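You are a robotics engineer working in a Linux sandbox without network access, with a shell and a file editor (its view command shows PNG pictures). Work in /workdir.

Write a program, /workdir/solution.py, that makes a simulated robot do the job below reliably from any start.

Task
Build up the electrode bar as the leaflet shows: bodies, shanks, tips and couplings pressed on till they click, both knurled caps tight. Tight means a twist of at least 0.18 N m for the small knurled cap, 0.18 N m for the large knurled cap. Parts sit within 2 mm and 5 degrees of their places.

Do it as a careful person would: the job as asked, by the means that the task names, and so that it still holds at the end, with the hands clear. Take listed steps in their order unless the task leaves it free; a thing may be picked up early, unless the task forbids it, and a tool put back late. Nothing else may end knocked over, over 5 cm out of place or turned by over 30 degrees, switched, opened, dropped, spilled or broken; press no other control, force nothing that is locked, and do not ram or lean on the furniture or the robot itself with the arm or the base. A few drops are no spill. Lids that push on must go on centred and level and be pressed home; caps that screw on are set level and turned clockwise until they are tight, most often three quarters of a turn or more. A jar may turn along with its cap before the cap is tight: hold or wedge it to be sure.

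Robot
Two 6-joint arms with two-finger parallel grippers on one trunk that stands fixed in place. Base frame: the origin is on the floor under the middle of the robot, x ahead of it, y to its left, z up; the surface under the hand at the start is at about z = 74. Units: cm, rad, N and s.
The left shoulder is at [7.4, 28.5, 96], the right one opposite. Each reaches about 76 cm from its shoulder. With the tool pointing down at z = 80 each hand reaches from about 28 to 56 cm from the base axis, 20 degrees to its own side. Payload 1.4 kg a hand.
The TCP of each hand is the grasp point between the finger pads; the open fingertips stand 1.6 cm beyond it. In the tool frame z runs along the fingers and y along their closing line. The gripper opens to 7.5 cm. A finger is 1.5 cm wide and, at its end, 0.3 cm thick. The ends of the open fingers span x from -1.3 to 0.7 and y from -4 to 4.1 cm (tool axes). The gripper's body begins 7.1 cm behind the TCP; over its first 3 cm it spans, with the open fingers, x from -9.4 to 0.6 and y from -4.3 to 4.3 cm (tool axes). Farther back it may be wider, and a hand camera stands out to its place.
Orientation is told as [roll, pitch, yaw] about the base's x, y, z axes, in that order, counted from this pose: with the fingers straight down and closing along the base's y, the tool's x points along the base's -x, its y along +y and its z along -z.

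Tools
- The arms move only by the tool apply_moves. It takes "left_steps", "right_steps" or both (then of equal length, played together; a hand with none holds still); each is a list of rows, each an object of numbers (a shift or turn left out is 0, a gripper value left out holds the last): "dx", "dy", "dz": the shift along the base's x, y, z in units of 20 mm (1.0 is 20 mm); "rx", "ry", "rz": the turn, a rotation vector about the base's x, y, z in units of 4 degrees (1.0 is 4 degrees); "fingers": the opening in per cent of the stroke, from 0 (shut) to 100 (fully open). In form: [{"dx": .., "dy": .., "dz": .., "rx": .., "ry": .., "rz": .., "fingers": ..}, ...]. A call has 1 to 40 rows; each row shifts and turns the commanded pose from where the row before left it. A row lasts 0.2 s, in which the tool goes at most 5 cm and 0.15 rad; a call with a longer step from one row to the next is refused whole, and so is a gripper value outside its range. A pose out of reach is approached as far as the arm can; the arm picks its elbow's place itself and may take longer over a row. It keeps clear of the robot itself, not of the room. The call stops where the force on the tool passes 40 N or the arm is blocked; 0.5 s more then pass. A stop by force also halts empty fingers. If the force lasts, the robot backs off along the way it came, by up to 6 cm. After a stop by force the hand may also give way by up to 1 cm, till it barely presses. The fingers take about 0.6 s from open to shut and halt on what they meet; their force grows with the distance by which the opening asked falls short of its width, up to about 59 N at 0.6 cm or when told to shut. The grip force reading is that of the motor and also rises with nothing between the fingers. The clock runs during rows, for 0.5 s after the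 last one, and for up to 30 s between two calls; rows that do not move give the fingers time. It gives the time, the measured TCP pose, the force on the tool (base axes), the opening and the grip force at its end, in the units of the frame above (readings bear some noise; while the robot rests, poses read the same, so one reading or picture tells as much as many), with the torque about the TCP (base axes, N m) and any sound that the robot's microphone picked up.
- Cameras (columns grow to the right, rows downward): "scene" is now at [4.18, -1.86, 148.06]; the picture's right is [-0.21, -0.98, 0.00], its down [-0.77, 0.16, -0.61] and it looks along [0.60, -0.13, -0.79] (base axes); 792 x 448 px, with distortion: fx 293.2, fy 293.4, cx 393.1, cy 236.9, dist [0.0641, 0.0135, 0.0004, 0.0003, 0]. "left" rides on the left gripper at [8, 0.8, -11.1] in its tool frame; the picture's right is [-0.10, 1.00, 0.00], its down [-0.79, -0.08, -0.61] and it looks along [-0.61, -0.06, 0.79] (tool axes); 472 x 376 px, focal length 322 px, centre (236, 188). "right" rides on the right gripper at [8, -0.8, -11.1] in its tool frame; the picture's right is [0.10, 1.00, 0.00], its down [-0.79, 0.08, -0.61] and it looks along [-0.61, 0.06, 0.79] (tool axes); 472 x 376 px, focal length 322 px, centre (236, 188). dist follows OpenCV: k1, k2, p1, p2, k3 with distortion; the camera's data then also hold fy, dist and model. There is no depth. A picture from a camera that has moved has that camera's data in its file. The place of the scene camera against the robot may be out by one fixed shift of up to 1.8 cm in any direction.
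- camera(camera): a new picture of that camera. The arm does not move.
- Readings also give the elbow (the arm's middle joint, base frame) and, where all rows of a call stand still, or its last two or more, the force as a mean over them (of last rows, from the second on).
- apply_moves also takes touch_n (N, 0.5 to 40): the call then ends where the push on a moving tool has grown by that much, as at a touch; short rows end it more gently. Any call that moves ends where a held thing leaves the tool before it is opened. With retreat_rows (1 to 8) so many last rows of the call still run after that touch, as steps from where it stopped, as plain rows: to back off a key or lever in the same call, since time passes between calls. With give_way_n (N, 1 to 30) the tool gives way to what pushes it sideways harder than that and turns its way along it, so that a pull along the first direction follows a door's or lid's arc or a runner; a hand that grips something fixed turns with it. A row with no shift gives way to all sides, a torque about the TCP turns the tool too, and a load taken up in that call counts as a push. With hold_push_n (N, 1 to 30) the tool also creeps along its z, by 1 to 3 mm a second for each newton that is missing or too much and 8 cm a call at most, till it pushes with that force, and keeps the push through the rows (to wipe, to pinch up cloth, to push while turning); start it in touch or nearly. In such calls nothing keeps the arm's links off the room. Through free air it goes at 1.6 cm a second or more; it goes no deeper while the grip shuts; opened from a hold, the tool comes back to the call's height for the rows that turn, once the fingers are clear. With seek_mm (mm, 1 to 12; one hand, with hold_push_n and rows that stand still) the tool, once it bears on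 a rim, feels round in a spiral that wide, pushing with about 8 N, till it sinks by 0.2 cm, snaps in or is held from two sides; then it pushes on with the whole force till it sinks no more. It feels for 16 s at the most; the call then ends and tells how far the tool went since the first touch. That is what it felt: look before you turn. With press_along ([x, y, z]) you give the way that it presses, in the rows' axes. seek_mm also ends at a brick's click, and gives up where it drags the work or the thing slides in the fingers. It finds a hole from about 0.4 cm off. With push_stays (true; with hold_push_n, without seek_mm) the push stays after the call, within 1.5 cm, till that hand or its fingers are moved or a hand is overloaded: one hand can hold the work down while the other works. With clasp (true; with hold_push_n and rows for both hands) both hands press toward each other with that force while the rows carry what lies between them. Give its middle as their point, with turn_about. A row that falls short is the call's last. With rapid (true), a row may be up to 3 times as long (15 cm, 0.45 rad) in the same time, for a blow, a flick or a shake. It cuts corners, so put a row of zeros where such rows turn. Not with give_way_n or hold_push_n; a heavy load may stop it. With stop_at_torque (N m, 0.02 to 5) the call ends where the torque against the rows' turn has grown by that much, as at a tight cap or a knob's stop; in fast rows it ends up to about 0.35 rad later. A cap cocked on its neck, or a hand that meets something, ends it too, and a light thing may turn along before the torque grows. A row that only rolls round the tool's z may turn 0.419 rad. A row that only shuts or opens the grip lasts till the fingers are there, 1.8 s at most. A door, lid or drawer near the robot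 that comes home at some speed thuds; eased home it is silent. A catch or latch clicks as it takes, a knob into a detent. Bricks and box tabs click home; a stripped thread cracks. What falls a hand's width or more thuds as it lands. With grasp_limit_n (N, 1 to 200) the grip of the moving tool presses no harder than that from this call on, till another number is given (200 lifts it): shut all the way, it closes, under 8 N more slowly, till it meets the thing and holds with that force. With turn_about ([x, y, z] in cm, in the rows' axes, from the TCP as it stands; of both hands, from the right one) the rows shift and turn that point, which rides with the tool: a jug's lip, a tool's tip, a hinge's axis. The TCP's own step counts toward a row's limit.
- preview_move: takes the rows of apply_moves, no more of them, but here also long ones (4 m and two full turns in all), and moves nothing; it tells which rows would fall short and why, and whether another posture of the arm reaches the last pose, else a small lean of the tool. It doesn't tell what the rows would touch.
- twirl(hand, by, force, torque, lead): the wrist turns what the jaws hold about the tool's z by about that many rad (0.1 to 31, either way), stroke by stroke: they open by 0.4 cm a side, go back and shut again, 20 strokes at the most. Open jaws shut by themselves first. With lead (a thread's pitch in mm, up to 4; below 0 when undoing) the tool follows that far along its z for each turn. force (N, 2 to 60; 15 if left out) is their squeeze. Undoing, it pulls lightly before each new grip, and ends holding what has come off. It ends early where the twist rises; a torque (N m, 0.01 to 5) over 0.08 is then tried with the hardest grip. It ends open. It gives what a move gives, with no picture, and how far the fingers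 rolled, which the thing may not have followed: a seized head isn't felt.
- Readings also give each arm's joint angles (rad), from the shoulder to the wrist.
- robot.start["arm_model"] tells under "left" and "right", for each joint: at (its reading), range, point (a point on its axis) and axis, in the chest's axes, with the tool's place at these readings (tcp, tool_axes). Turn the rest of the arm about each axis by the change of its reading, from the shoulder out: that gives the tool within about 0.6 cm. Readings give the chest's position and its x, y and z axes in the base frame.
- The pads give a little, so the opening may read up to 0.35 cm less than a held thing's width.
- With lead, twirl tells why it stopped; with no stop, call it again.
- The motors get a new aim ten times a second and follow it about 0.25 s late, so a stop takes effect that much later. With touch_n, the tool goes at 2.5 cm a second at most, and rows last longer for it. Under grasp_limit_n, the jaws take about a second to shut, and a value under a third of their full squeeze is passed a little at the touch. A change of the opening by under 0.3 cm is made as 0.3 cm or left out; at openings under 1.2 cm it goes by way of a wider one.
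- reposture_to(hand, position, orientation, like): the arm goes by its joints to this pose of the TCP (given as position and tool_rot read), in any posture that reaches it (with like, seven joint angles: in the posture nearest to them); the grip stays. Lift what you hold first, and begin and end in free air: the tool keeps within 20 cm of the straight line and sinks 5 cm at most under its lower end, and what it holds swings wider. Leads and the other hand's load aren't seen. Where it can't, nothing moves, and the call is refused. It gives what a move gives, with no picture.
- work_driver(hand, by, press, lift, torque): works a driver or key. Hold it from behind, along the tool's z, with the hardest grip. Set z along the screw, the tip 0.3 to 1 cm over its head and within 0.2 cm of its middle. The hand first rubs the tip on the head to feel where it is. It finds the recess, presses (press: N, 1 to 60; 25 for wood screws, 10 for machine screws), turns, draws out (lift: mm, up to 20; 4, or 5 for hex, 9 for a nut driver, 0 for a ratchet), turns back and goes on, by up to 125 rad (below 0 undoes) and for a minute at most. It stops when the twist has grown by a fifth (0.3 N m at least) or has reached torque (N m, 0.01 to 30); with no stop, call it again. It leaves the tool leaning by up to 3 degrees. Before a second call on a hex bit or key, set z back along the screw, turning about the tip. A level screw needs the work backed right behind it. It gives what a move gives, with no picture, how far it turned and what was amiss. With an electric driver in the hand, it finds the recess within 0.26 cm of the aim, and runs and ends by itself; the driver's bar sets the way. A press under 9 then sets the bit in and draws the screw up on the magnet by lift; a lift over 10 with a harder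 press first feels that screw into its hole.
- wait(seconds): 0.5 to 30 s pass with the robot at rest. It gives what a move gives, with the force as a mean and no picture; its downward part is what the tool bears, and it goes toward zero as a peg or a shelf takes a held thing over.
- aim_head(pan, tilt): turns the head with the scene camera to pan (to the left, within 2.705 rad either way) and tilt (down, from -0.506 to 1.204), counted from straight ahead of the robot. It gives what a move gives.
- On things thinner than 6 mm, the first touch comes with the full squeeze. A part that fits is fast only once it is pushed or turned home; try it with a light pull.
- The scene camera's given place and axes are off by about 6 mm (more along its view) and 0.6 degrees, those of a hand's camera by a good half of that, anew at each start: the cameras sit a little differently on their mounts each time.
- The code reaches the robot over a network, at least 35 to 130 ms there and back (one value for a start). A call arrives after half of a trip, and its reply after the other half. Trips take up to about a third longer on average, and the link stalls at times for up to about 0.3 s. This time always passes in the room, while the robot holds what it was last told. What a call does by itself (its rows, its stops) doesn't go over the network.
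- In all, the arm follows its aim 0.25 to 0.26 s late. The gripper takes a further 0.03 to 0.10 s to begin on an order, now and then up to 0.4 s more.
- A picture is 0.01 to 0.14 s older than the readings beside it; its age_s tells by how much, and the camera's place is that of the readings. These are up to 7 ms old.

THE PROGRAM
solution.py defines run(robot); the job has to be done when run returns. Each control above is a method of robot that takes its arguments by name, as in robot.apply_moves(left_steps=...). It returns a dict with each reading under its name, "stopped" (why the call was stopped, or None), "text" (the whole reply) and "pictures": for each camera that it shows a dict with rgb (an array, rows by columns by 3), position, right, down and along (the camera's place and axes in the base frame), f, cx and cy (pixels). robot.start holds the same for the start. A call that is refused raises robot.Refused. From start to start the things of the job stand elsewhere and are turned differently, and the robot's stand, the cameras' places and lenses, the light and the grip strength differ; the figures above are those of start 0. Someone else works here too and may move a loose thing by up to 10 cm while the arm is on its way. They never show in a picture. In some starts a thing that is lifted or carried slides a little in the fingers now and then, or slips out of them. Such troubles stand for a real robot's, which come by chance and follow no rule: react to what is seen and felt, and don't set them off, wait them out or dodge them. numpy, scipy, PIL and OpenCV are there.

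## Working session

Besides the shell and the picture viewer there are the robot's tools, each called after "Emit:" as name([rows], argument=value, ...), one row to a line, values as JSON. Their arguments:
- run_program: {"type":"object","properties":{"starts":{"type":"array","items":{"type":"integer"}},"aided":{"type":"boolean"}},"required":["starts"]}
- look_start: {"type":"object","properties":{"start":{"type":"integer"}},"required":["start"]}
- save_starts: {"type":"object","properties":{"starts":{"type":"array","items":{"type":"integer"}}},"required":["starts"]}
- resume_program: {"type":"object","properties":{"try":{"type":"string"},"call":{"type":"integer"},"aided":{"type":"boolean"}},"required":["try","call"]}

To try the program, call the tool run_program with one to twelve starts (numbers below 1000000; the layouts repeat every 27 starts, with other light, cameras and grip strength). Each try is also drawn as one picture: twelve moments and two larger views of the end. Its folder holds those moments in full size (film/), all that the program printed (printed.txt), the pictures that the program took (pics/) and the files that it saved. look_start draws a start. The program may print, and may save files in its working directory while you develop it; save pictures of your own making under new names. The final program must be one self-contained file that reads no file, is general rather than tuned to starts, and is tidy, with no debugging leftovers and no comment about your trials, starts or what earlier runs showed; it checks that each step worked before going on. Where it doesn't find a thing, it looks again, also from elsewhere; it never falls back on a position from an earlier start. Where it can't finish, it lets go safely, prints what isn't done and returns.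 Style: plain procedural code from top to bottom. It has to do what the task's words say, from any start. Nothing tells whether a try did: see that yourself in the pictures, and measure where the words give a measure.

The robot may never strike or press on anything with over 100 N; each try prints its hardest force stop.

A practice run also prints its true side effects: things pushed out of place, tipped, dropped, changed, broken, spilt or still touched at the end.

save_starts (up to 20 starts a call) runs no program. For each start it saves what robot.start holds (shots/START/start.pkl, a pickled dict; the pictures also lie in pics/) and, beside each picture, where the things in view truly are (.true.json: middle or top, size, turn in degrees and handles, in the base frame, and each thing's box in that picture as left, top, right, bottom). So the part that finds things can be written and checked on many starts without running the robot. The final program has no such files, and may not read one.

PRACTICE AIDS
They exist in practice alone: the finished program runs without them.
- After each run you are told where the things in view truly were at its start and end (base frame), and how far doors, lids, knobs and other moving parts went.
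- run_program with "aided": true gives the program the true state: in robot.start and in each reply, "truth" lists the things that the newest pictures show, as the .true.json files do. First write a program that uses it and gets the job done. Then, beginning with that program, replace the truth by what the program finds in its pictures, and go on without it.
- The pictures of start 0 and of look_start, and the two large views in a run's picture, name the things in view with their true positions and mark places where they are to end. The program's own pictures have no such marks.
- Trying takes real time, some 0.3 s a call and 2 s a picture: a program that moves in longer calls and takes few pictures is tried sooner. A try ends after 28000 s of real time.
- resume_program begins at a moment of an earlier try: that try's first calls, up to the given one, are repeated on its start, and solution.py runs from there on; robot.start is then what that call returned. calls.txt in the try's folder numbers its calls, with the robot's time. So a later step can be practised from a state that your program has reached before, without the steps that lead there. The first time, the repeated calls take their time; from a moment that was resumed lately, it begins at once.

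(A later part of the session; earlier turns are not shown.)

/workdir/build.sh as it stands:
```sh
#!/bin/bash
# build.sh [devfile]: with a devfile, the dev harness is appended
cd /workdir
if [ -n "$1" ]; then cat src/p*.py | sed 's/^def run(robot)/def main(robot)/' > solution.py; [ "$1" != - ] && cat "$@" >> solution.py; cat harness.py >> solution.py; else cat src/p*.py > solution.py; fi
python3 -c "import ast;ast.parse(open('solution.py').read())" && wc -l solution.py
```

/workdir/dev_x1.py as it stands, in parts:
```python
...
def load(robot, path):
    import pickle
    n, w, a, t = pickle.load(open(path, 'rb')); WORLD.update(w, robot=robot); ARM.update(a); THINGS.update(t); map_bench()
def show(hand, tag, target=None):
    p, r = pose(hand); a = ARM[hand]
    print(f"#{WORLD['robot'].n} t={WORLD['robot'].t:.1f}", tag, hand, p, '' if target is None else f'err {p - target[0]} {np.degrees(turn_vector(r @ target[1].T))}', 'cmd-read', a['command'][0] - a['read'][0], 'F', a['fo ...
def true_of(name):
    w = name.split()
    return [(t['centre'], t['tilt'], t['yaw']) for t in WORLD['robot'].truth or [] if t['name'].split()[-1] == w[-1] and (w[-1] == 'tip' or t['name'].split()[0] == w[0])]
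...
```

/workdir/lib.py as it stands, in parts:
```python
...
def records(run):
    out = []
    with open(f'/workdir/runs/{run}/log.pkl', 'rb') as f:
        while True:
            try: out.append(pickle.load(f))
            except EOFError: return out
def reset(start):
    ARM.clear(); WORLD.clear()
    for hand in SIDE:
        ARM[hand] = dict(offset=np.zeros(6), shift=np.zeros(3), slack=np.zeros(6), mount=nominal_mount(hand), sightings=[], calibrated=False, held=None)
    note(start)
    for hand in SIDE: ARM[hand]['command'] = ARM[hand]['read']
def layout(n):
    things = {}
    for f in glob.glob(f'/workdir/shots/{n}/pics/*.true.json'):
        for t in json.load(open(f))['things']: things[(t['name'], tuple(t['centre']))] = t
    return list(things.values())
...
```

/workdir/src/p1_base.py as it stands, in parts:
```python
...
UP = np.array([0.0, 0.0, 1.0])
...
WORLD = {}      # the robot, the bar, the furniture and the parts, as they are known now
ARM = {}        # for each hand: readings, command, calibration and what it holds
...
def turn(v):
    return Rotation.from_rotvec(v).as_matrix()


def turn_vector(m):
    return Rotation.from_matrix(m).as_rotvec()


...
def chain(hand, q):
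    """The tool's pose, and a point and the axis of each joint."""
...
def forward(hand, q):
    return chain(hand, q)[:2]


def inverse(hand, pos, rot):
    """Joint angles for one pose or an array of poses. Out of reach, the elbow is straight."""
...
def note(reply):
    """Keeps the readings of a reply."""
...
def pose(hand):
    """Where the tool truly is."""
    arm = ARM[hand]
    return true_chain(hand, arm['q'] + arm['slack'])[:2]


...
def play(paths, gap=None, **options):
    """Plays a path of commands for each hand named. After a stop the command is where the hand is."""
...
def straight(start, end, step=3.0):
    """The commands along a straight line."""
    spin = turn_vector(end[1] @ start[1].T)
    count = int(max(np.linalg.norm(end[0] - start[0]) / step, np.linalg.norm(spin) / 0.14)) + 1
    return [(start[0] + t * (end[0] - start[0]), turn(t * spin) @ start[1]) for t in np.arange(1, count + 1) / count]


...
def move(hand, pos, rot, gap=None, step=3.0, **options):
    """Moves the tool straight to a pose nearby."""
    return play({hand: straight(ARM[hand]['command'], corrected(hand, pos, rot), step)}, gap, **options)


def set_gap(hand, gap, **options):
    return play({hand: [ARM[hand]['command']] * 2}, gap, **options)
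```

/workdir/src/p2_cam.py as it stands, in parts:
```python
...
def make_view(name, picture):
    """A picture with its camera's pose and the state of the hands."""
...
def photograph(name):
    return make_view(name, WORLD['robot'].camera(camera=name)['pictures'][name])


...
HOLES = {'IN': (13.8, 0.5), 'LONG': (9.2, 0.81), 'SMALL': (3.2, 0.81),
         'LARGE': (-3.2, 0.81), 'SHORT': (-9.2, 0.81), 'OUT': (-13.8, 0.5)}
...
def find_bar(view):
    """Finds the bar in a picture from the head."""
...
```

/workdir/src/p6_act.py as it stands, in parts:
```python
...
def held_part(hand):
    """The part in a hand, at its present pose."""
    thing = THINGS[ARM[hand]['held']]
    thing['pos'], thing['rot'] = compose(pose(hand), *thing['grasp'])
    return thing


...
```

```bash
cd /workdir && cat runs/010_start1/out.txt | sed 's/  */ /g' | cut -c1-200
```

```text
start cmd-read [ 0.28 -0.88 2.15] [-2.46 -2.3 -1.04] q [ 0.28 -1.63 -0.26 -1.29 -0.65 -0.49] F [ 6.9 -7.5 -1.6]
up cmd-read [ 0.3 -0.41 0.92] [-1.31 -1.21 -0.29] q [ 0.03 -0.65 -0.09 -0.99 -0.26 -0.14] F [-9.9 8.3 0.2]
still cmd-read [ 0.38 -0.37 0.92] [-1.35 -1.31 -0.32] q [-0.05 -0.63 -0.1 -1.05 -0.3 -0.27] F [-2.5 2.1 -0.1]
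still cmd-read [ 0.38 -0.37 0.93] [-1.35 -1.31 -0.32] q [-0.05 -0.63 -0.11 -1.03 -0.3 -0.27] F [-2.5 1.1 -0.8]
still cmd-read [ 0.38 -0.37 0.93] [-1.35 -1.31 -0.32] q [-0.05 -0.63 -0.11 -1.03 -0.3 -0.27] F [-2.3 3.2 0.2]
wait cmd-read [ 0.38 -0.37 0.93] [-1.35 -1.31 -0.32] q [-0.05 -0.63 -0.11 -1.03 -0.3 -0.27] F [-2.5 1.2 -0.7]
wait cmd-read [ 0.38 -0.36 0.93] [-1.35 -1.31 -0.32] q [-0.06 -0.66 -0.07 -1.05 -0.31 -0.27] F [-2.2 1.5 0.2]
ax0 1 cmd-read [ 0.46 -0.38 0.95] [-1.35 -1.31 -0.32] q [-0.1 -0.4 -0.61 -0.76 -0.33 -0.31] F [-2. 1.3 0.7]
ax0 2 cmd-read [ 0.51 -0.4 1.05] [-1.44 -1.42 -0.36] q [-0.13 -0.41 -0.76 -0.71 -0.36 -0.37] F [-3. 3.3 -0.2]
ax0 3 cmd-read [ 0.56 -0.4 0.95] [-1.44 -1.42 -0.36] q [-0.16 -0.24 -0.86 -0.77 -0.39 -0.4 ] F [-2.3 3. -0.2]
ax0 4 cmd-read [ 0.51 -0.45 1.02] [-1.44 -1.42 -0.36] q [-0.09 -0.27 -0.95 -0.67 -0.34 -0.33] F [-5.5 4.1 -1. ]
ax0 3 cmd-read [ 0.42 -0.43 0.99] [-1.44 -1.42 -0.36] q [-0.04 -0.56 -0.32 -1.03 -0.31 -0.29] F [ 0.8 -0.6 0.3]
ax0 2 cmd-read [ 0.5 -0.5 1.35] [-1.72 -1.71 -0.41] q [-0.05 -0.8 -0.52 -0.98 -0.35 -0.33] F [ 2.8 -2.2 -1. ]
ax0 1 cmd-read [ 0.44 -0.47 1.39] [-1.78 -1.72 -0.29] q [-0.02 -1.17 0.11 -1.34 -0.3 -0.19] F [ 2.5 -1.4 -0.1]
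ax0 0 cmd-read [ 0.51 -0.48 1.58] [-1.85 -1.92 -0.26] q [-0.04 -1.28 -0.06 -1.24 -0.21 -0.23] F [ 5.8 -3.8 0. ]
ax1 1 cmd-read [ 0.53 -0.6 1.8 ] [-2.1 -2.12 -0.32] q [ 0.02 -1.4 -0.2 -1.31 -0.26 -0.2 ] F [-9.8 8. -1. ]
ax1 2 cmd-read [ 0.53 -0.49 1.76] [-2.01 -2. -0.39] q [-0.08 -1.43 -0.13 -1.15 -0.37 -0.34] F [-0.1 -0.7 0. ]
ax1 3 cmd-read [ 0.58 -0.47 1.75] [-2.12 -2.03 -0.39] q [-0.15 -1.46 0. -1.34 -0.46 -0.36] F [ 2.9 -3.3 0. ]
ax1 4 cmd-read [ 0.56 -0.5 1.66] [-2.01 -2. -0.39] q [-0.09 -1.29 -0.16 -1.25 -0.38 -0.35] F [ 12.2 -11.7 0.2]
ax1 3 cmd-read [ 0.8 -0.5 1.83] [-2.19 -2.23 -0.24] q [-0.25 -1.14 -0.72 -1.12 -0.36 -0.37] F [-8.5 7.8 -1.4]
ax1 2 cmd-read [ 0.54 -0.63 1.58] [-1.96 -1.95 -0.31] q [ 0.03 -0.96 -0.62 -1.12 -0.26 -0.17] F [-2.2 1.2 -0.3]
ax1 1 cmd-read [ 0.48 -0.53 1.29] [-1.69 -1.61 -0.37] q [-0.02 -0.68 -0.66 -0.9 -0.34 -0.25] F [ 2.7 -2.5 0.1]
ax1 0 cmd-read [ 0.45 -0.58 1.16] [-1.65 -1.52 -0.33] q [ 0.04 -0.49 -0.74 -0.95 -0.32 -0.14] F [-3.3 2.2 0.4]
ax2 1 cmd-read [ 0.45 -0.51 1.2 ] [-1.65 -1.52 -0.33] q [-0.02 -0.66 -0.52 -0.99 -0.35 -0.19] F [-12. 10. -0.9]
ax2 2 cmd-read [ 0.47 -0.47 1.17] [-1.54 -1.53 -0.17] q [-0.02 -0.65 -0.51 -0.96 -0.18 -0.11] F [0.7 0.3 0.4]
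ax2 3 cmd-read [ 0.44 -0.51 1.24] [-1.59 -1.54 -0.17] q [ 0.03 -0.71 -0.52 -0.96 -0.18 -0.06] F [-3.2 1.7 0.2]
ax2 4 cmd-read [ 0.44 -0.51 1.35] [-1.59 -1.54 -0.17] q [ 0.03 -0.74 -0.72 -0.73 -0.18 -0.06] F [-3. 2.9 -0.5]
ax2 3 cmd-read [ 0.44 -0.51 1.25] [-1.59 -1.54 -0.17] q [ 0.03 -0.71 -0.54 -0.94 -0.18 -0.06] F [-2.8 2.1 -0.1]
ax2 2 cmd-read [ 0.44 -0.51 1.15] [-1.59 -1.54 -0.17] q [ 0.03 -0.69 -0.35 -1.15 -0.18 -0.06] F [-0.6 0.8 0.1]
ax2 1 cmd-read [ 0.44 -0.51 1.06] [-1.59 -1.54 -0.17] q [ 0.03 -0.67 -0.19 -1.33 -0.18 -0.06] F [0.2 1.1 0.6]
ax2 0 cmd-read [ 0.42 -0.49 0.97] [-1.54 -1.53 -0.17] q [ 0.03 -0.69 0.02 -1.48 -0.15 -0.07] F [ 1.3 -0.9 0.7]
plain cmd-read [ 0.44 -0.54 1.19] [-1.69 -1.61 -0.25] q [ 0.03 -0.77 -0.25 -1.28 -0.24 -0.1 ] F [ 4.2 -3.4 -1.2]
plain cmd-read [ 0.74 -0.75 2.18] [-2.57 -2.37 -0.5 ] q [-0.09 -1.21 -1.21 -0.94 -0.55 -0.35] F [ 12.8 -10.8 -1.1]
plain cmd-read [ 0.54 -0.89 2.2 ] [-2.55 -2.45 -0.31] q [ 0.21 -1.56 -0.55 -1.43 -0.22 0.04] F [ 13.2 -10.7 -2.1]
plain cmd-read [ 0.35 -0.54 0.8 ] [-1.36 -1.01 -0.53] q [ 0.01 0.07 -1.2 -0.44 -0.56 -0.25] F [-8.2 6.3 -2.5]
plain cmd-read [ 0.49 -0.52 0.93] [-1.63 -1.11 -0.67] q [-0.15 0.07 -1.38 -0.45 -0.84 -0.44] F [-9.1 7.8 -3.4]
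slow cmd-read [ 0.45 -0.5 0.93] [-1.66 -1.25 -0.56] q [-0.11 -0.27 -0.69 -0.95 -0.68 -0.35] F [ 3.6 -4.3 -1.8]
slow cmd-read [ 0.33 -0.62 0.84] [-1.48 -1.25 -0.34] q [ 0.14 -0.21 -0.64 -1.06 -0.31 -0.03] F [-2.6 3.1 -2.7]
slow cmd-read [ 0.35 -0.66 1.74] [-2.03 -1.92 -0.3 ] q [ 0.17 -1.49 0.06 -1.36 -0.22 0.01] F [ 12.1 -10.8 -1.7]
slow cmd-read [ 0.41 -0.75 1.73] [-2.08 -1.97 -0.26] q [ 0.21 -1.22 -0.4 -1.27 -0.18 0.07] F [ 5.6 -5. -1.8]
slow cmd-read [ 0.36 -0.55 0.94] [-1.71 -1.27 -0.67] q [-0.02 -0.41 -0.42 -1.13 -0.73 -0.35] F [-3. 3.2 -2.7]
dither cmd-read [ 0.2 -0.64 1.11] [-1.78 -1.23 -0.31] q [ 0.18 -0.87 0.11 -1.43 -0.45 0.19] F [-12.8 10.9 -2.8]
dither cmd-read [ 0.38 -0.54 1.43] [-1.85 -1.43 -0.33] q [-0. -0.95 -0.41 -0.93 -0.51 -0.04] F [ 5.2 -4.3 -2. ]
dither cmd-read [ 0.35 -0.58 1.04] [-1.83 -1.51 -0.37] q [ 0.07 -0.86 0.31 -1.78 -0.43 -0.06] F [ 6.5 -6.7 -2.2]
Traceback (most recent call last):
 File "solution.py", line 1439, in run
 main(Proxy())
 ~~~~^^^^^^^^^
 File "solution.py", line 1416, in main
 if mode == 'dither': play({h: [forward(h, q0 + np.radians(s)) for s in (1, -.8, .6, -.45, .3, -.2, .1, 0)]})
 ~~~~^^^^^^^^^^^^^^^^^^^^^^^^^^^^^^^^^^^^^^^^^^^^^^^^^^^^^^^^^^^^^^^^^^^^^^^^^^^^^^^^^^^
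 File "solution.py", line 182, in play
 reply = note(WORLD['robot'].apply_moves(**steps, **options))
 ~~~~~~~~~~~~~~~~~~~~~~~~~~^^^^^^^^^^^^^^^^^^^^
 File "solution.py", line 1430, in g
 r = getattr(robot, name)(**k); s.n += 1
Refused: row 1 steps farther than a row can; nothing moved

real 55 cpu 1
```

```bash
cd /workdir && cat > tmp/t13.py <<'E'
import sys; sys.path.insert(0,'/workdir')
from lib import *
R = records('010_start1'); reset(R[0][2]); print(R[1][2]['text']); print(R[1][2].keys())
np.set_printoptions(precision=2)
for i,(name,k,r) in enumerate(R[1:32],1):
    note(r); q=np.array(r['left_joint angles'])
    print(i, r['time'], r['left_position'], r['left_tool_rot'], np.degrees(q), np.degrees(ARM['left']['q']))
E
python3 tmp/t13.py | sed 's/  */ /g'
```

```text
time: 153.2
left_position: [46.94, -14.09, 86.49]
left_tool_rot: [-0.012, -0.717, -1.341]
left_force: [-9.9, 8.3, 0.2]
left_moment: [-0.07, -0.04, 0.06]
left_finger_gap: 3.29
left_grasp_force: 51.1
left_joint angles: [0.749, 1.011, 0.0, 0.883, 0.627, 1.183, -0.471]
left_elbow: [23.8, 13.39, 110.0]
right_position: [20.61, -46.93, 99.56]
right_tool_rot: [0.04, 0.035, -0.476]
right_force: [0.4, 1.2, -0.5]
right_moment: [-0.02, -0.03, -0.02]
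right_finger_gap: 4.65
right_grasp_force: 0.1
right_joint angles: [-0.813, 0.014, 0.0, 1.758, 1.415, 1.545, -0.337]
right_elbow: [7.59, -31.7, 122.41]
left joints allow a turn about the tool's z of: [1.571, -2.618]
chest position: [-0.02, 0.01, 96.02]
chest axes: [[1.0, 0.0, 0.0], [0.0, 1.0, 0.0], [0.0, 0.0, 1.0]]
head pan, tilt: [-0.099, 0.977]
dict_keys(['stopped', 'text', 'time', 'left_position', 'left_tool_rot', 'left_force', 'left_moment', 'left_finger_gap', 'left_grasp_force', 'left_joint angles', 'left_elbow', 'right_position', 'right_tool_rot', 'right_force', 'right_moment', 'right_finger_gap', 'right_grasp_force', 'right_joint angles', 'right_elbow', "left joints allow a turn about the tool's z of", 'chest position', 'chest axes', 'head pan, tilt', 'truth', 'pictures'])
1 153.2 [46.94, -14.09, 86.49] [-0.012, -0.717, -1.341] [ 42.91 57.93 0. 50.59 35.92 67.78 -26.99] [ 42.88 57.77 50.92 35.78 67.85 -27.04]
2 154.4 [46.86, -14.13, 86.49] [-0.014, -0.716, -1.339] [ 42.97 57.93 0. 50.59 36.1 67.9 -26.87] [ 42.96 57.75 50.92 35.84 67.89 -26.9 ]
3 155.6 [46.86, -14.13, 86.48] [-0.014, -0.716, -1.339] [ 42.97 57.93 0. 50.59 36.1 67.9 -26.87] [ 42.96 57.75 50.94 35.82 67.89 -26.9 ]
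4 156.8 [46.86, -14.13, 86.48] [-0.014, -0.716, -1.339] [ 42.97 57.93 0. 50.59 36.1 67.9 -26.87] [ 42.96 57.75 50.94 35.82 67.89 -26.9 ]
5 159.4 [46.86, -14.13, 86.48] [-0.014, -0.716, -1.339] [ 42.97 57.93 0. 50.59 36.1 67.9 -26.87] [ 42.96 57.75 50.94 35.82 67.89 -26.9 ]
6 162.0 [46.86, -14.14, 86.48] [-0.014, -0.716, -1.339] [ 42.97 57.93 0. 50.59 36.1 67.9 -26.87] [ 42.97 57.78 50.9 35.84 67.9 -26.9 ]
7 162.8 [46.88, -14.12, 86.46] [-0.014, -0.716, -1.339] [ 42.97 57.93 0. 50.59 36.1 67.9 -26.87] [ 42.94 57.79 50.91 35.81 67.88 -26.92]
8 163.5 [46.93, -14.1, 86.36] [-0.016, -0.714, -1.337] [ 42.91 58.21 0. 50.31 36.21 67.9 -26.87] [ 42.89 58.08 50.54 36.05 67.87 -26.93]
9 164.3 [46.98, -14.1, 86.46] [-0.016, -0.714, -1.337] [ 42.91 58.33 0. 49.79 36.5 67.9 -26.87] [ 42.85 58.18 50.11 36.38 67.85 -26.96]
10 165.1 [47.13, -14.05, 86.39] [-0.016, -0.714, -1.337] [ 42.8 58.61 0. 49.5 36.61 67.78 -26.99] [ 42.7 58.5 49.66 36.57 67.76 -27.09]
11 165.9 [47.12, -14.07, 86.42] [-0.016, -0.714, -1.337] [ 42.8 58.61 0. 49.39 36.61 67.78 -26.99] [ 42.73 58.51 49.57 36.64 67.77 -27.07]
12 166.7 [46.94, -14.0, 86.06] [-0.021, -0.708, -1.333] [ 42.91 58.61 0. 50.02 36.5 67.9 -26.99] [ 42.81 58.47 50.3 36.31 67.85 -26.97]
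13 167.5 [46.9, -14.03, 86.02] [-0.021, -0.707, -1.335] [ 42.91 58.61 0. 50.02 36.5 67.9 -26.99] [ 42.86 58.56 50.2 36.4 67.84 -27.04]
14 168.3 [46.73, -14.02, 85.83] [-0.025, -0.705, -1.333] [ 42.97 58.61 0. 50.48 36.33 67.9 -26.99] [ 42.95 58.4 50.89 36.03 67.81 -26.95]
15 169.2 [46.71, -13.8, 85.61] [-0.028, -0.7, -1.33] [ 42.8 58.33 0. 51.39 35.92 67.78 -26.99] [ 42.81 58.28 51.46 35.92 67.8 -27.04]
16 170.0 [46.71, -13.81, 85.65] [-0.026, -0.702, -1.33] [ 42.91 58.33 0. 51.39 35.92 67.9 -26.99] [ 42.83 58.08 51.82 35.6 67.86 -26.97]
17 170.8 [46.66, -13.73, 85.66] [-0.026, -0.7, -1.33] [ 42.8 58.1 0. 51.68 35.81 67.9 -26.99] [ 42.82 57.88 52.12 35.61 67.91 -27.01]
18 171.6 [46.68, -13.6, 85.75] [-0.026, -0.702, -1.33] [ 42.69 57.7 0. 52.31 35.7 67.78 -27.1 ] [ 42.69 57.49 52.7 35.35 67.78 -27.09]
19 172.5 [46.44, -13.7, 85.58] [-0.03, -0.698, -1.33] [ 42.97 57.81 0. 52.43 35.58 67.9 -26.99] [ 42.92 57.56 52.83 35.39 67.81 -27.01]
20 173.3 [46.7, -13.67, 85.83] [-0.025, -0.703, -1.332] [ 42.8 57.7 0. 52.08 35.58 67.9 -26.99] [ 42.72 57.61 52.31 35.56 67.76 -27.14]
21 174.1 [46.76, -13.87, 86.12] [-0.019, -0.709, -1.335] [ 42.91 57.7 0. 51.68 35.7 67.9 -26.99] [ 42.85 57.56 51.92 35.52 67.89 -26.99]
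22 174.9 [46.79, -13.92, 86.25] [-0.017, -0.71, -1.337] [ 42.91 57.7 0. 51.28 35.92 67.9 -26.99] [ 42.87 57.61 51.57 35.74 67.91 -27.03]
23 175.7 [46.79, -13.99, 86.31] [-0.017, -0.71, -1.337] [ 42.91 57.93 0. 50.82 36.21 67.9 -26.99] [ 42.93 57.75 51.17 35.99 67.94 -26.98]
24 176.5 [46.77, -14.03, 86.44] [-0.018, -0.712, -1.339] [ 42.97 57.81 0. 50.71 36.33 67.9 -26.99] [ 42.93 57.72 50.97 36.17 67.77 -27.06]
25 177.3 [46.8, -13.99, 86.47] [-0.018, -0.711, -1.339] [ 42.91 57.81 0. 50.71 36.38 67.9 -26.99] [ 42.88 57.76 50.8 36.37 67.77 -27.12]
26 178.1 [46.8, -13.99, 86.46] [-0.018, -0.711, -1.339] [ 42.91 57.81 0. 50.71 36.38 67.9 -26.99] [ 42.88 57.76 50.82 36.35 67.77 -27.12]
27 178.9 [46.8, -13.99, 86.46] [-0.018, -0.711, -1.339] [ 42.91 57.81 0. 50.71 36.38 67.9 -26.99] [ 42.88 57.76 50.82 36.35 67.77 -27.12]
28 179.7 [46.8, -13.99, 86.46] [-0.018, -0.711, -1.339] [ 42.91 57.81 0. 50.71 36.38 67.9 -26.99] [ 42.88 57.76 50.82 36.35 67.77 -27.12]
29 180.5 [46.8, -13.99, 86.45] [-0.018, -0.711, -1.339] [ 42.91 57.81 0. 50.71 36.38 67.9 -26.99] [ 42.88 57.76 50.83 36.33 67.77 -27.12]
30 181.2 [46.82, -14.01, 86.44] [-0.018, -0.712, -1.339] [ 42.91 57.93 0. 50.71 36.33 67.9 -26.99] [ 42.87 57.8 50.8 36.27 67.74 -27.1 ]
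31 182.0 [46.95, -14.12, 87.2] [-0.014, -0.714, -1.34] [ 42.91 57.98 0. 48.7 37.87 67.9 -26.99] [ 42.9 57.95 48.87 37.84 67.88 -27.05]
```

```bash
cd /workdir && cat > dev_m.py <<'E'
def main(robot):
    load(robot, '/workdir/runs/009_start1/state_large_body_over.pkl'); note(robot.start)
    h = 'left'; a = ARM[h]; c1 = a['command']
    c0 = (c1[0] + 3 * UP, c1[1])
    play({h: straight(a['command'], c0)})
    q0 = inverse(h, *c0); qr = None
    for s in list(np.arange(0, 2.01, .2)) + list(np.arange(1.8, -2.01, -.2)) + list(np.arange(-1.8, 0.01, .2)):
        q = q0 + np.radians(s) * np.array([1, 1, -1, 1, 1, 1])
        r = play({h: [forward(h, q)]})
        j = np.delete(r['left_joint angles'], 2)
        print('%.1f' % s, np.degrees(q - j) - [0, -.15, .3, -.2, 0, 0], np.degrees(q - a['q']))
    play({h: straight(a['command'], c1)})
    thing = held_part(h)
    seat = WORLD['bar'][0] + WORLD['bar'][1] @ [0, HOLES['LARGE'][0], 4.2]
    for dz in (1.2, 0.6, 0.3, 0.0, -0.5):
        p, rr = pose(h); thing = held_part(h)
        move(h, p + seat + dz * UP - thing['pos'] + [0, 0, 0.3], rr, step=0.4); show(h, f'dz {dz}'); print('   ', held_part(h)['pos'] - seat)
    photograph(h); print(true_of('large body'))
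    for f in (5, 10, 15, 20, 25, 30):
        c = a['command']
        r = play({h: [a['command']] * 5}, hold_push_n=f, press_along=[0, 0, -1]); a['command'] = c; show(h, f'push {f}')
        photograph(h); print(true_of('large body'))
    print(r['text'])
    r = play({h: [a['command']] * 3}); show(h, 'still')
    set_gap(h, 4.5); show(h, 'open'); photograph(h); print(true_of('large body'))
    play({h: straight(a['command'], (a['command'][0] + 6 * UP, a['command'][1]))}); show(h, 'up'); photograph(h); print(true_of('large body'))
E
./build.sh dev_x1.py dev_m.py
```

```text
1444 solution.py
```

Emit:
resume_program(try="009_start1", call=102, aided=true)

```text
start 1: the program ran to its end; ended at 206 s after 66 calls; force stops 1, the hardest at 40 N; side effects: none; picture: runs/011_start1/film.png
truly, at the start (base frame, cm): long water tube middle [44.2, 20.0, 78.5], turned -82.0 degrees; short water tube middle [50.1, 20.9, 77.5], turned -82.0 degrees; small insulating bush middle [33.6, 13.2, 75.4], turned 108.0 degrees; small ceramic pin middle [40.8, -41.1, 76.1], turned -112.0 degrees; large insulating bush middle [57.5, -0.9, 75.4], turned -105.0 degrees; large ceramic pin middle [42.3, -48.1, 76.1], turned -52.0 degrees; long copper shank middle [42.5, 10.1, 75.1], turned -36.0 degrees; domed welding tip middle [70.0, 11.4, 75.1], turned 151.0 degrees; short copper shank middle [52.4, 28.4, 75.1], turned -18.0 degrees; domed welding tip middle [32.8, 6.7, 75.1], turned -144.0 degrees; small knurled cap middle [35.3, -28.3, 75.4], turned 118.0 degrees; large electrode body middle [58.9, -25.3, 75.7], turned -128.0 degrees; large knurled cap middle [42.3, -30.9, 75.4], turned -171.0 degrees; blue water coupling middle [32.7, -1.3, 75.0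], turned -33.0 degrees; red water coupling middle [39.8, 4.5, 75.0], turned -177.0 degrees; black shank holder middle [50.5, 18.1, 75.4], turned -82.0 degrees
truly, at the end (base frame, cm): small insulating bush middle [33.6, 13.2, 75.4], turned 108.0 degrees; small ceramic pin middle [40.8, -41.1, 76.1], turned -112.0 degrees; large ceramic pin middle [42.3, -48.1, 76.1], turned -52.0 degrees; long copper shank middle [42.5, 10.1, 75.1], turned -36.0 degrees; domed welding tip middle [32.8, 6.7, 75.1], turned -144.0 degrees; small electrode body middle [64.8, -40.3, 75.3], turned -109.0 degrees; small knurled cap middle [35.3, -28.3, 75.4], turned 118.0 degrees; large electrode body middle [48.0, -14.2, 78.8], turned 178.0 degrees; large knurled cap middle [42.3, -30.9, 75.4], turned -171.0 degrees; blue water coupling middle [32.7, -1.3, 75.0], turned -33.0 degrees; red water coupling middle [39.8, 4.5, 75.0], turned -177.0 degrees; leaflet middle [75.0, -14.6, 87.3], turned -94.0 degrees; white stem holder middle [54.0, -39.0, 75.3], turned -90.0 degrees; black shank holder middle [50.5, 18.1, 75.4], turned -82.0 degrees
```

```bash
cd /workdir && cat runs/011_start1/out.txt | sed 's/  */ /g' | cut -c1-220 | grep -v '^right_\|^chest\|^head'
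```

```text
0.0 [ 0.1 -1.48 -0.23 -1.17 -0.67 -0.16] [ 0.12 -1.48 -0.23 -1.24 -0.68 -0.15]
0.2 [ 0.01 -0.88 -0.94 -0.86 -0.47 -0.07] [ 0.06 -1.02 -0.79 -0.94 -0.47 -0.05]
0.4 [ 0.21 -0.57 -1.32 -0.66 -0.27 -0.27] [ 0.19 -0.58 -1.34 -0.79 -0.25 -0.27]
0.6 [ 0.07 -0.48 -0.83 -1.09 -0.24 0.16] [ 0.17 -0.31 -1.08 -1. -0.26 0.06]
0.8 [ 0.1 -0.28 -0.91 -0.95 -0.39 0.01] [ 0.14 -0.37 -0.8 -1.15 -0.21 0.11]
1.0 [ 0.07 -0.2 -1.74 -0.35 -0.36 0.04] [ 0.18 -0.29 -1.61 -0.47 -0.3 0.12]
1.2 [ 0.1 0. -1.72 -0.15 -0.39 0.07] [ 0.13 -0.11 -1.56 -0.38 -0.35 0.09]
1.4 [ 0.01 -0.37 -0.83 -1.15 -0.47 0.04] [ 0.07 -0.4 -0.73 -1.29 -0.38 0.09]
1.6 [ 0.1 -0.17 -1.03 -0.78 -0.39 0.12] [ 0.12 -0.26 -0.81 -0.97 -0.25 0.2 ]
1.8 [ 0.18 0.03 -1.23 -0.58 -0.19 0.27] [ 0.17 0.03 -1.4 -0.39 -0.21 0.17]
2.0 [ 0.1 -0.57 -0.05 -1.35 -0.28 0.24] [ 0.13 -0.63 0.03 -1.49 -0.19 0.3 ]
1.8 [-0.1 -1.12 0.55 -1.9 -0.36 0.04] [-0.04 -1.04 0.48 -1.84 -0.42 0.03]
1.6 [-0.13 -1.2 0.35 -1.35 -0.56 -0.28] [-0.07 -1.22 0.33 -1.45 -0.59 -0.22]
1.4 [-0.22 -1.11 -0.54 -0.98 -0.76 -0.13] [-0.17 -1.17 -0.49 -0.95 -0.68 -0.19]
1.2 [-0.3 -1.31 -0.23 -1.29 -0.85 -0.28] [-0.24 -1.38 -0.04 -1.53 -0.86 -0.24]
1.0 [-0.22 -1.29 -0.31 -1.09 -0.65 -0.36] [-0.12 -1.26 -0.45 -1.04 -0.65 -0.31]
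0.8 [-0.13 -1.49 0.06 -1.58 -0.79 -0.33] [-0.11 -1.48 0.09 -1.65 -0.82 -0.41]
0.6 [-0.1 -1. -0.94 -0.69 -0.87 -0.36] [-0.09 -1.08 -0.7 -0.93 -0.83 -0.34]
0.4 [-0.19 -1.08 -0.86 -1.06 -0.96 -0.45] [-0.14 -1.19 -0.73 -1.13 -0.91 -0.38]
0.2 [-0.21 -0.88 -1. -0.46 -1.04 -0.47] [-0.22 -0.93 -1.02 -0.57 -1.15 -0.47]
0.0 [-0.19 -1.08 -0.46 -1.17 -1.24 -0.56] [-0.22 -1.13 -0.38 -1.28 -1.23 -0.49]
-0.2 [-0.21 -1.17 -0.43 -1.09 -0.76 -0.36] [-0.12 -1.33 -0.15 -1.41 -0.71 -0.23]
-0.4 [-0.18 -1.37 -0.06 -1.57 -0.84 -0.44] [-0.19 -1.39 -0.01 -1.62 -0.78 -0.36]
-0.6 [-0.33 -1.28 -0.32 -0.86 -1.04 -0.59] [-0.26 -1.29 -0.31 -0.95 -1.04 -0.54]
-0.8 [-0.3 -1.37 -0.35 -1.06 -1.07 -0.56] [-0.22 -1.41 -0.23 -1.18 -0.97 -0.54]
-1.0 [-0.21 -0.99 -1.12 -0.57 -1.04 -0.58] [-0.17 -1.11 -0.92 -0.83 -0.94 -0.5 ]
-1.2 [-0.3 -1.08 -0.92 -0.88 -1.18 -0.78] [-0.32 -1.05 -1.13 -0.72 -1.16 -0.73]
-1.4 [-0.21 -1.11 -0.61 -0.97 -0.87 -0.35] [-0.19 -1.15 -0.61 -1.06 -0.82 -0.29]
-1.6 [-0.24 -1.31 -0.52 -1.28 -0.84 -0.27] [-0.1 -1.27 -0.54 -1.36 -0.74 -0.22]
-1.8 [-0.21 -1.28 -0.72 -0.97 -0.98 -0.47] [-0.17 -1.33 -0.6 -1.19 -0.87 -0.36]
-2.0 [-0.24 -1.36 -0.52 -1.28 -1.07 -0.55] [-0.17 -1.47 -0.36 -1.4 -0.98 -0.5 ]
-1.8 [-0.04 -1.16 -0.72 -0.97 -0.87 -0.35] [ 0. -1.27 -0.67 -1.09 -0.8 -0.33]
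-1.6 [-0.01 -0.96 -0.81 -1. -0.67 -0.15] [ 0.09 -1.12 -0.64 -1.21 -0.49 -0.03]
-1.4 [ 0.08 -0.76 -1.12 -0.45 -0.47 0.05] [ 0.16 -0.81 -1.22 -0.48 -0.47 0.02]
-1.2 [ 0.1 -0.56 -1.03 -0.88 -0.55 -0.15] [ 0.11 -0.77 -0.74 -1.17 -0.53 -0.08]
-1.0 [ 0.19 -0.48 -1.52 -0.46 -0.35 -0.07] [ 0.2 -0.56 -1.36 -0.6 -0.38 0.06]
-0.8 [ 0.16 -0.39 -1.03 -1.17 -0.27 0.13] [ 0.23 -0.39 -1.06 -1.18 -0.16 0.19]
-0.6 [ 0.07 -0.31 -1. -1.09 -0.36 0.04] [ 0.16 -0.38 -0.85 -1.23 -0.29 0.01]
-0.4 [ 0.16 -0.11 -1.32 -0.6 -0.16 0.13] [ 0.22 -0.24 -1.09 -0.85 -0.11 0.24]
-0.2 [ 0.07 -0.59 -0.43 -1.09 -0.24 -0.07] [ 0.11 -0.6 -0.38 -1.17 -0.23 0.01]
-0.0 [ 0.1 -0.57 -0.8 -0.89 -0.27 -0.16] [ 0.1 -0.52 -0.96 -0.85 -0.28 -0.12]
#44 t=188.9 dz 1.2 left [ 47.78 -14.11 83.8 ] cmd-read [ 0.38 -0.45 0.86] F [ 9.2 -9.6 -1.4] gap 3.29
 [-0.06 -0.36 1.84]
#45 t=190.1 dz 0.6 left [ 47.8 -13.74 82.6 ] cmd-read [ 0.44 -0.46 1.11] F [ 7.1 -6. -1.6] gap 3.29
 [-0.05 0.03 0.64]
#46 t=190.9 dz 0.3 left [ 47.79 -13.73 82.54] cmd-read [ 0.53 -0.46 1.13] F [ 0.2 -1.6 -0.5] gap 3.29
 [-0.06 0.04 0.58]
#47 t=191.7 dz 0.0 left [ 47.81 -13.74 82.52] cmd-read [ 0.57 -0.51 0.87] F [ 0.8 0.3 -1. ] gap 3.29
 [-0.04 0.02 0.56]
#48 t=192.7 dz -0.5 left [ 48.04 -13.89 82. ] cmd-read [ 0.37 -0.39 0.61] F [-9.5 6.7 -0.7] gap 3.29
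 [ 0.22 -0.16 0.05]
[([48.0, -14.2, 79.9], 1, 179.0)]
#50 t=194.4 push 5 left [ 48.08 -13.94 81.02] cmd-read [ 0.34 -0.33 1.59] F [ 2.1 -1.6 0.8] gap 3.29
[([48.0, -14.2, 78.9], 1, 179.0)]
#52 t=196.1 push 10 left [ 48.04 -14.07 80.85] cmd-read [ 0.38 -0.21 1.75] F [ 1.8 -0.9 6. ] gap 3.29
[([48.0, -14.2, 78.9], 1, 179.0)]
#54 t=197.8 push 15 left [ 47.97 -14.15 80.7 ] cmd-read [ 0.45 -0.14 1.9 ] F [-4.9 5.7 10.2] gap 3.29
[([48.0, -14.2, 78.9], 1, 178.0)]
#56 t=199.4 push 20 left [ 47.95 -14.18 80.54] cmd-read [ 0.47 -0.11 2.05] F [-5. 6.7 13.7] gap 3.29
[([48.0, -14.2, 78.9], 1, 178.0)]
#58 t=201.1 push 25 left [ 47.99 -14.21 80.36] cmd-read [ 0.43 -0.1 2.23] F [-10.2 12.5 19.6] gap 3.29
[([48.1, -14.2, 78.9], 2, 178.0)]
 !! #60 t=202.8 apply_moves {'hold_push_n': 30, 'press_along': [0, 0, -1]} ['heard: snap']
#60 t=202.8 push 30 left [ 47.94 -14.24 80.12] cmd-read [ 0.48 -0.07 2.48] F [-13.3 17.8 23.8] gap 3.29
[([48.0, -14.2, 78.8], 1, 178.0)]
time: 202.8
left_position: [47.5, -14.75, 81.22]
left_tool_rot: [-0.035, -0.822, -1.363]
left_force: [-13.3, 17.8, 23.8]
left_mean force: [-12.24, 16.61, 23.14]
left_moment: [0.31, -0.29, 0.1]
left_finger_gap: 3.29
left_grasp_force: 51.3
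left_joint angles: [0.726, 1.052, 0.0, 1.066, 0.328, 1.089, -0.475]
left_elbow: [24.61, 13.5, 109.11]
left joints allow a turn about the tool's z of: [1.571, -2.618]
heard: snap
#62 t=204.1 still left [ 47.94 -14.24 80.12] cmd-read [ 0.48 -0.07 2.48] F [-13.1 16.9 22.4] gap 3.29
 !! #63 t=204.9 apply_moves {} ['stops so far: 1, the hardest at 40 N', 'stopped in row 1 (left hand): the force on the tool passed its limit at 40 N (the readings are from after the stop); the commanded pose is now the 
#63 t=204.9 open left [ 48.33 -14.71 79.9 ] cmd-read [0. 0. 0.] F [ 9.6 -6.9 0.3] gap 4.51
[([48.0, -14.2, 78.8], 0, 178.0)]
 !! #65 t=206.2 apply_moves {} ['stops so far: 1, the hardest at 40 N']
#65 t=206.2 up left [ 48.57 -14.6 84.95] cmd-read [-0.08 0.04 0.97] F [-7.9 6.4 -0.8] gap 4.51
[([48.0, -14.2, 78.8], 0, 178.0)]
real 87 cpu 1
```

```bash
cd /workdir && cat > tmp/t14.py <<'E'
import sys; sys.path.insert(0,'/workdir')
from lib import *
n,w,a,t=pickle.load(open('runs/009_start1/state_large_body_over.pkl','rb'))
E=[];T=[]
for run,last in (('010_start1',57),('011_start1',48)):
    R = records(run); reset(R[0][2]); h='left'; cmd=a[h]['command']
    for i,(name,k,r) in enumerate(R[1:last],1):
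        note(r)
        for row in k.get(h+'_steps',[]):
            cmd=(cmd[0]+2*np.array([row['dx'],row['dy'],row['dz']]), turn(np.radians(4*np.array([row['rx'],row['ry'],row['rz']])))@cmd[1])
        pos,rot,pts,ax=chain(h,ARM[h]['q'])
        J=np.hstack([np.cross(ax,pos-pts)/100,ax])
        tau=-J@np.r_[r['left_force'],r['left_moment']]
        E.append(inverse(h,*cmd)-ARM[h]['q']);T.append(tau)
E=np.array(E);T=np.array(T)
for j in range(6):
    p=np.polyfit(E[:,j],T[:,j],1); print(j,p,np.corrcoef(E[:,j],T[:,j])[0,1],T[:,j].std(),np.degrees(E[:,j].std()))
print(np.hstack([np.degrees(E),T])[56:75])
for s in range(20):
    S=pickle.load(open(f'shots/{s}/start.pkl','rb')); reset(S); v=make_view('scene',S['pictures']['scene'])
    try: find_bar(v); print(s,WORLD['bar'][0],np.degrees(turn_vector(WORLD['bar'][1]))[2], [ (t['name'][:5],t['centre'][:2],t['yaw']) for t in layout(s) if 'holder' in t['name'] or 'tube' in t['name']])
    except Trouble: print(s,'no')
E
python3 tmp/t14.py | sed 's/  */ /g'
```

```text
0 [53.15 -0.09] 0.2278445416361439 0.578275834746277 0.1420294677269477
1 [-31.49 -1.36] -0.22738346269496387 1.0910842795641236 0.4514368654112173
2 [50.39 -0.14] 0.20954605397600531 1.9491922257755874 0.4644483274142917
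3 [-89.26 -1.88] -0.3108733098901407 1.6862327669716288 0.33650211778397277
4 [ 1.72 -0.02] 0.0310735488095478 0.2557230402086635 0.2645523750218878
5 [8.32 0.02] 0.16020961794500188 0.19146862586685717 0.2113150095984403
[[ 0.16 -1.39 -0.33 -1.18 -0.51 -0.1 0.4 -0.97 0.29 0.86 -0.29 0.11]
 [ 0.12 -1.48 -0.23 -1.24 -0.68 -0.15 0.12 -1.67 -1.03 -0.3 -0.13 -0.02]
 [ 0.06 -1.02 -0.79 -0.94 -0.47 -0.05 0.67 -0.61 0.75 1.16 -0.31 0.18]
 [ 0.19 -0.58 -1.34 -0.79 -0.25 -0.27 -0.6 -2.34 -2.37 -1.47 0.08 -0.09]
 [ 0.17 -0.31 -1.08 -1. -0.26 0.06 0.18 -0.46 0.12 0.36 -0.1 0.05]
 [ 0.14 -0.37 -0.8 -1.15 -0.21 0.11 -0.3 -1.75 -1.53 -0.83 0.04 -0.03]
 [ 0.18 -0.29 -1.61 -0.47 -0.3 0.12 -0.95 -3.08 -4.61 -3.63 0.4 -0.3 ]
 [ 0.13 -0.11 -1.56 -0.38 -0.35 0.09 0.37 -0.91 -0.26 0.18 -0.22 0.07]
 [ 0.07 -0.4 -0.73 -1.29 -0.38 0.09 -0.84 -2.24 -2.44 -1.63 0.19 -0.15]
 [ 0.12 -0.26 -0.81 -0.97 -0.25 0.2 -0.13 -0.21 0.14 0.26 -0.01 0.08]
 [ 0.17 0.03 -1.4 -0.39 -0.21 0.17 -0.15 -0.45 -0.53 -0.37 0.06 0. ]
 [ 0.13 -0.63 0.03 -1.49 -0.19 0.3 -0.36 -1.14 -0.69 -0.19 0.04 0. ]
 [-0.04 -1.04 0.48 -1.84 -0.42 0.03 -0.33 -2.63 -2.81 -1.89 0.05 -0.16]
 [-0.07 -1.22 0.33 -1.45 -0.59 -0.22 -0.06 -0.76 -0.2 0.2 -0.08 0.06]
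 [-0.17 -1.17 -0.49 -0.95 -0.68 -0.19 -0.34 -0.26 0.64 0.89 -0.05 0.08]
 [-0.24 -1.38 -0.04 -1.53 -0.86 -0.24 -0.24 -2.22 -1.63 -0.72 -0.08 -0.05]
 [-0.12 -1.26 -0.45 -1.04 -0.65 -0.31 0.07 -0.63 0.39 0.78 -0.22 0.07]
 [-0.11 -1.48 0.09 -1.65 -0.82 -0.41 -0.16 -1.67 -1.29 -0.6 -0.07 -0.07]
 [-0.09 -1.08 -0.7 -0.93 -0.83 -0.34 -0.09 -0.03 0.91 1.05 -0.1 0.12]]
0 no
1 [48.8 -9.6 74. ] -2.0 [('long ', [44.2, 20.0], -82.0), ('short', [50.1, 20.9], -82.0), ('black', [50.5, 18.1], -82.0)]
2 [48.4 -7.2 74. ] -2.0 [('long ', [48.1, 16.2], -92.0), ('short', [54.1, 16.0], -92.0), ('white', [54.0, -39.0], -90.0), ('black', [54.0, 13.2], -92.0)]
3 [ 47.2 -12.4 74. ] 0.0 [('long ', [36.1, 18.9], -103.0), ('short', [42.0, 17.5], -103.0)]
4 [49.2 4.8 74. ] -2.0 [('long ', [43.0, 27.6], -89.0), ('black', [49.0, 24.9], -89.0)]
5 [48. 8.4 74. ] -2.0 [('long ', [42.6, 36.9], -84.0), ('black', [48.8, 34.8], -84.0)]
6 no
7 [53.6 4.8 74. ] -2.0 [('white', [60.2, -28.1], -72.0), ('black', [61.2, 36.0], -102.0)]
8 [52.4 -6.4 74. ] 2.0 [('white', [59.0, -34.0], -90.0), ('black', [57.1, 24.7], -104.0)]
9 [52.8 3.6 74. ] 0.0 [('long ', [53.7, 38.7], -98.0), ('black', [59.2, 35.0], -98.0)]
10 no
11 no
12 [50.4 -4.8 74. ] 2.0 [('long ', [47.9, 25.6], -128.0), ('short', [52.7, 21.9], -128.0)]
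13 [51.2 0.4 74. ] 2.0 [('long ', [45.0, 29.8], -90.0), ('short', [51.0, 29.8], -90.0)]
14 no
15 [52. -0.8 74. ] 2.0 [('long ', [50.6, 27.9], -90.0), ('short', [56.6, 27.9], -90.0), ('black', [56.6, 25.1], -90.0), ('white', [59.0, -29.0], -90.0)]
16 [ 48.8 -20.8 74. ] -2.0 [('long ', [45.8, 9.4], -89.0), ('short', [51.8, 9.5], -89.0)]
17 no
18 [48. 5.2 74. ] -2.0 [('long ', [41.2, 33.9], -69.0), ('short', [46.8, 36.0], -69.0)]
19 [50.4 -0.8 74. ] -2.0 [('long ', [44.4, 34.9], -99.0), ('short', [50.3, 34.0], -99.0)]
```

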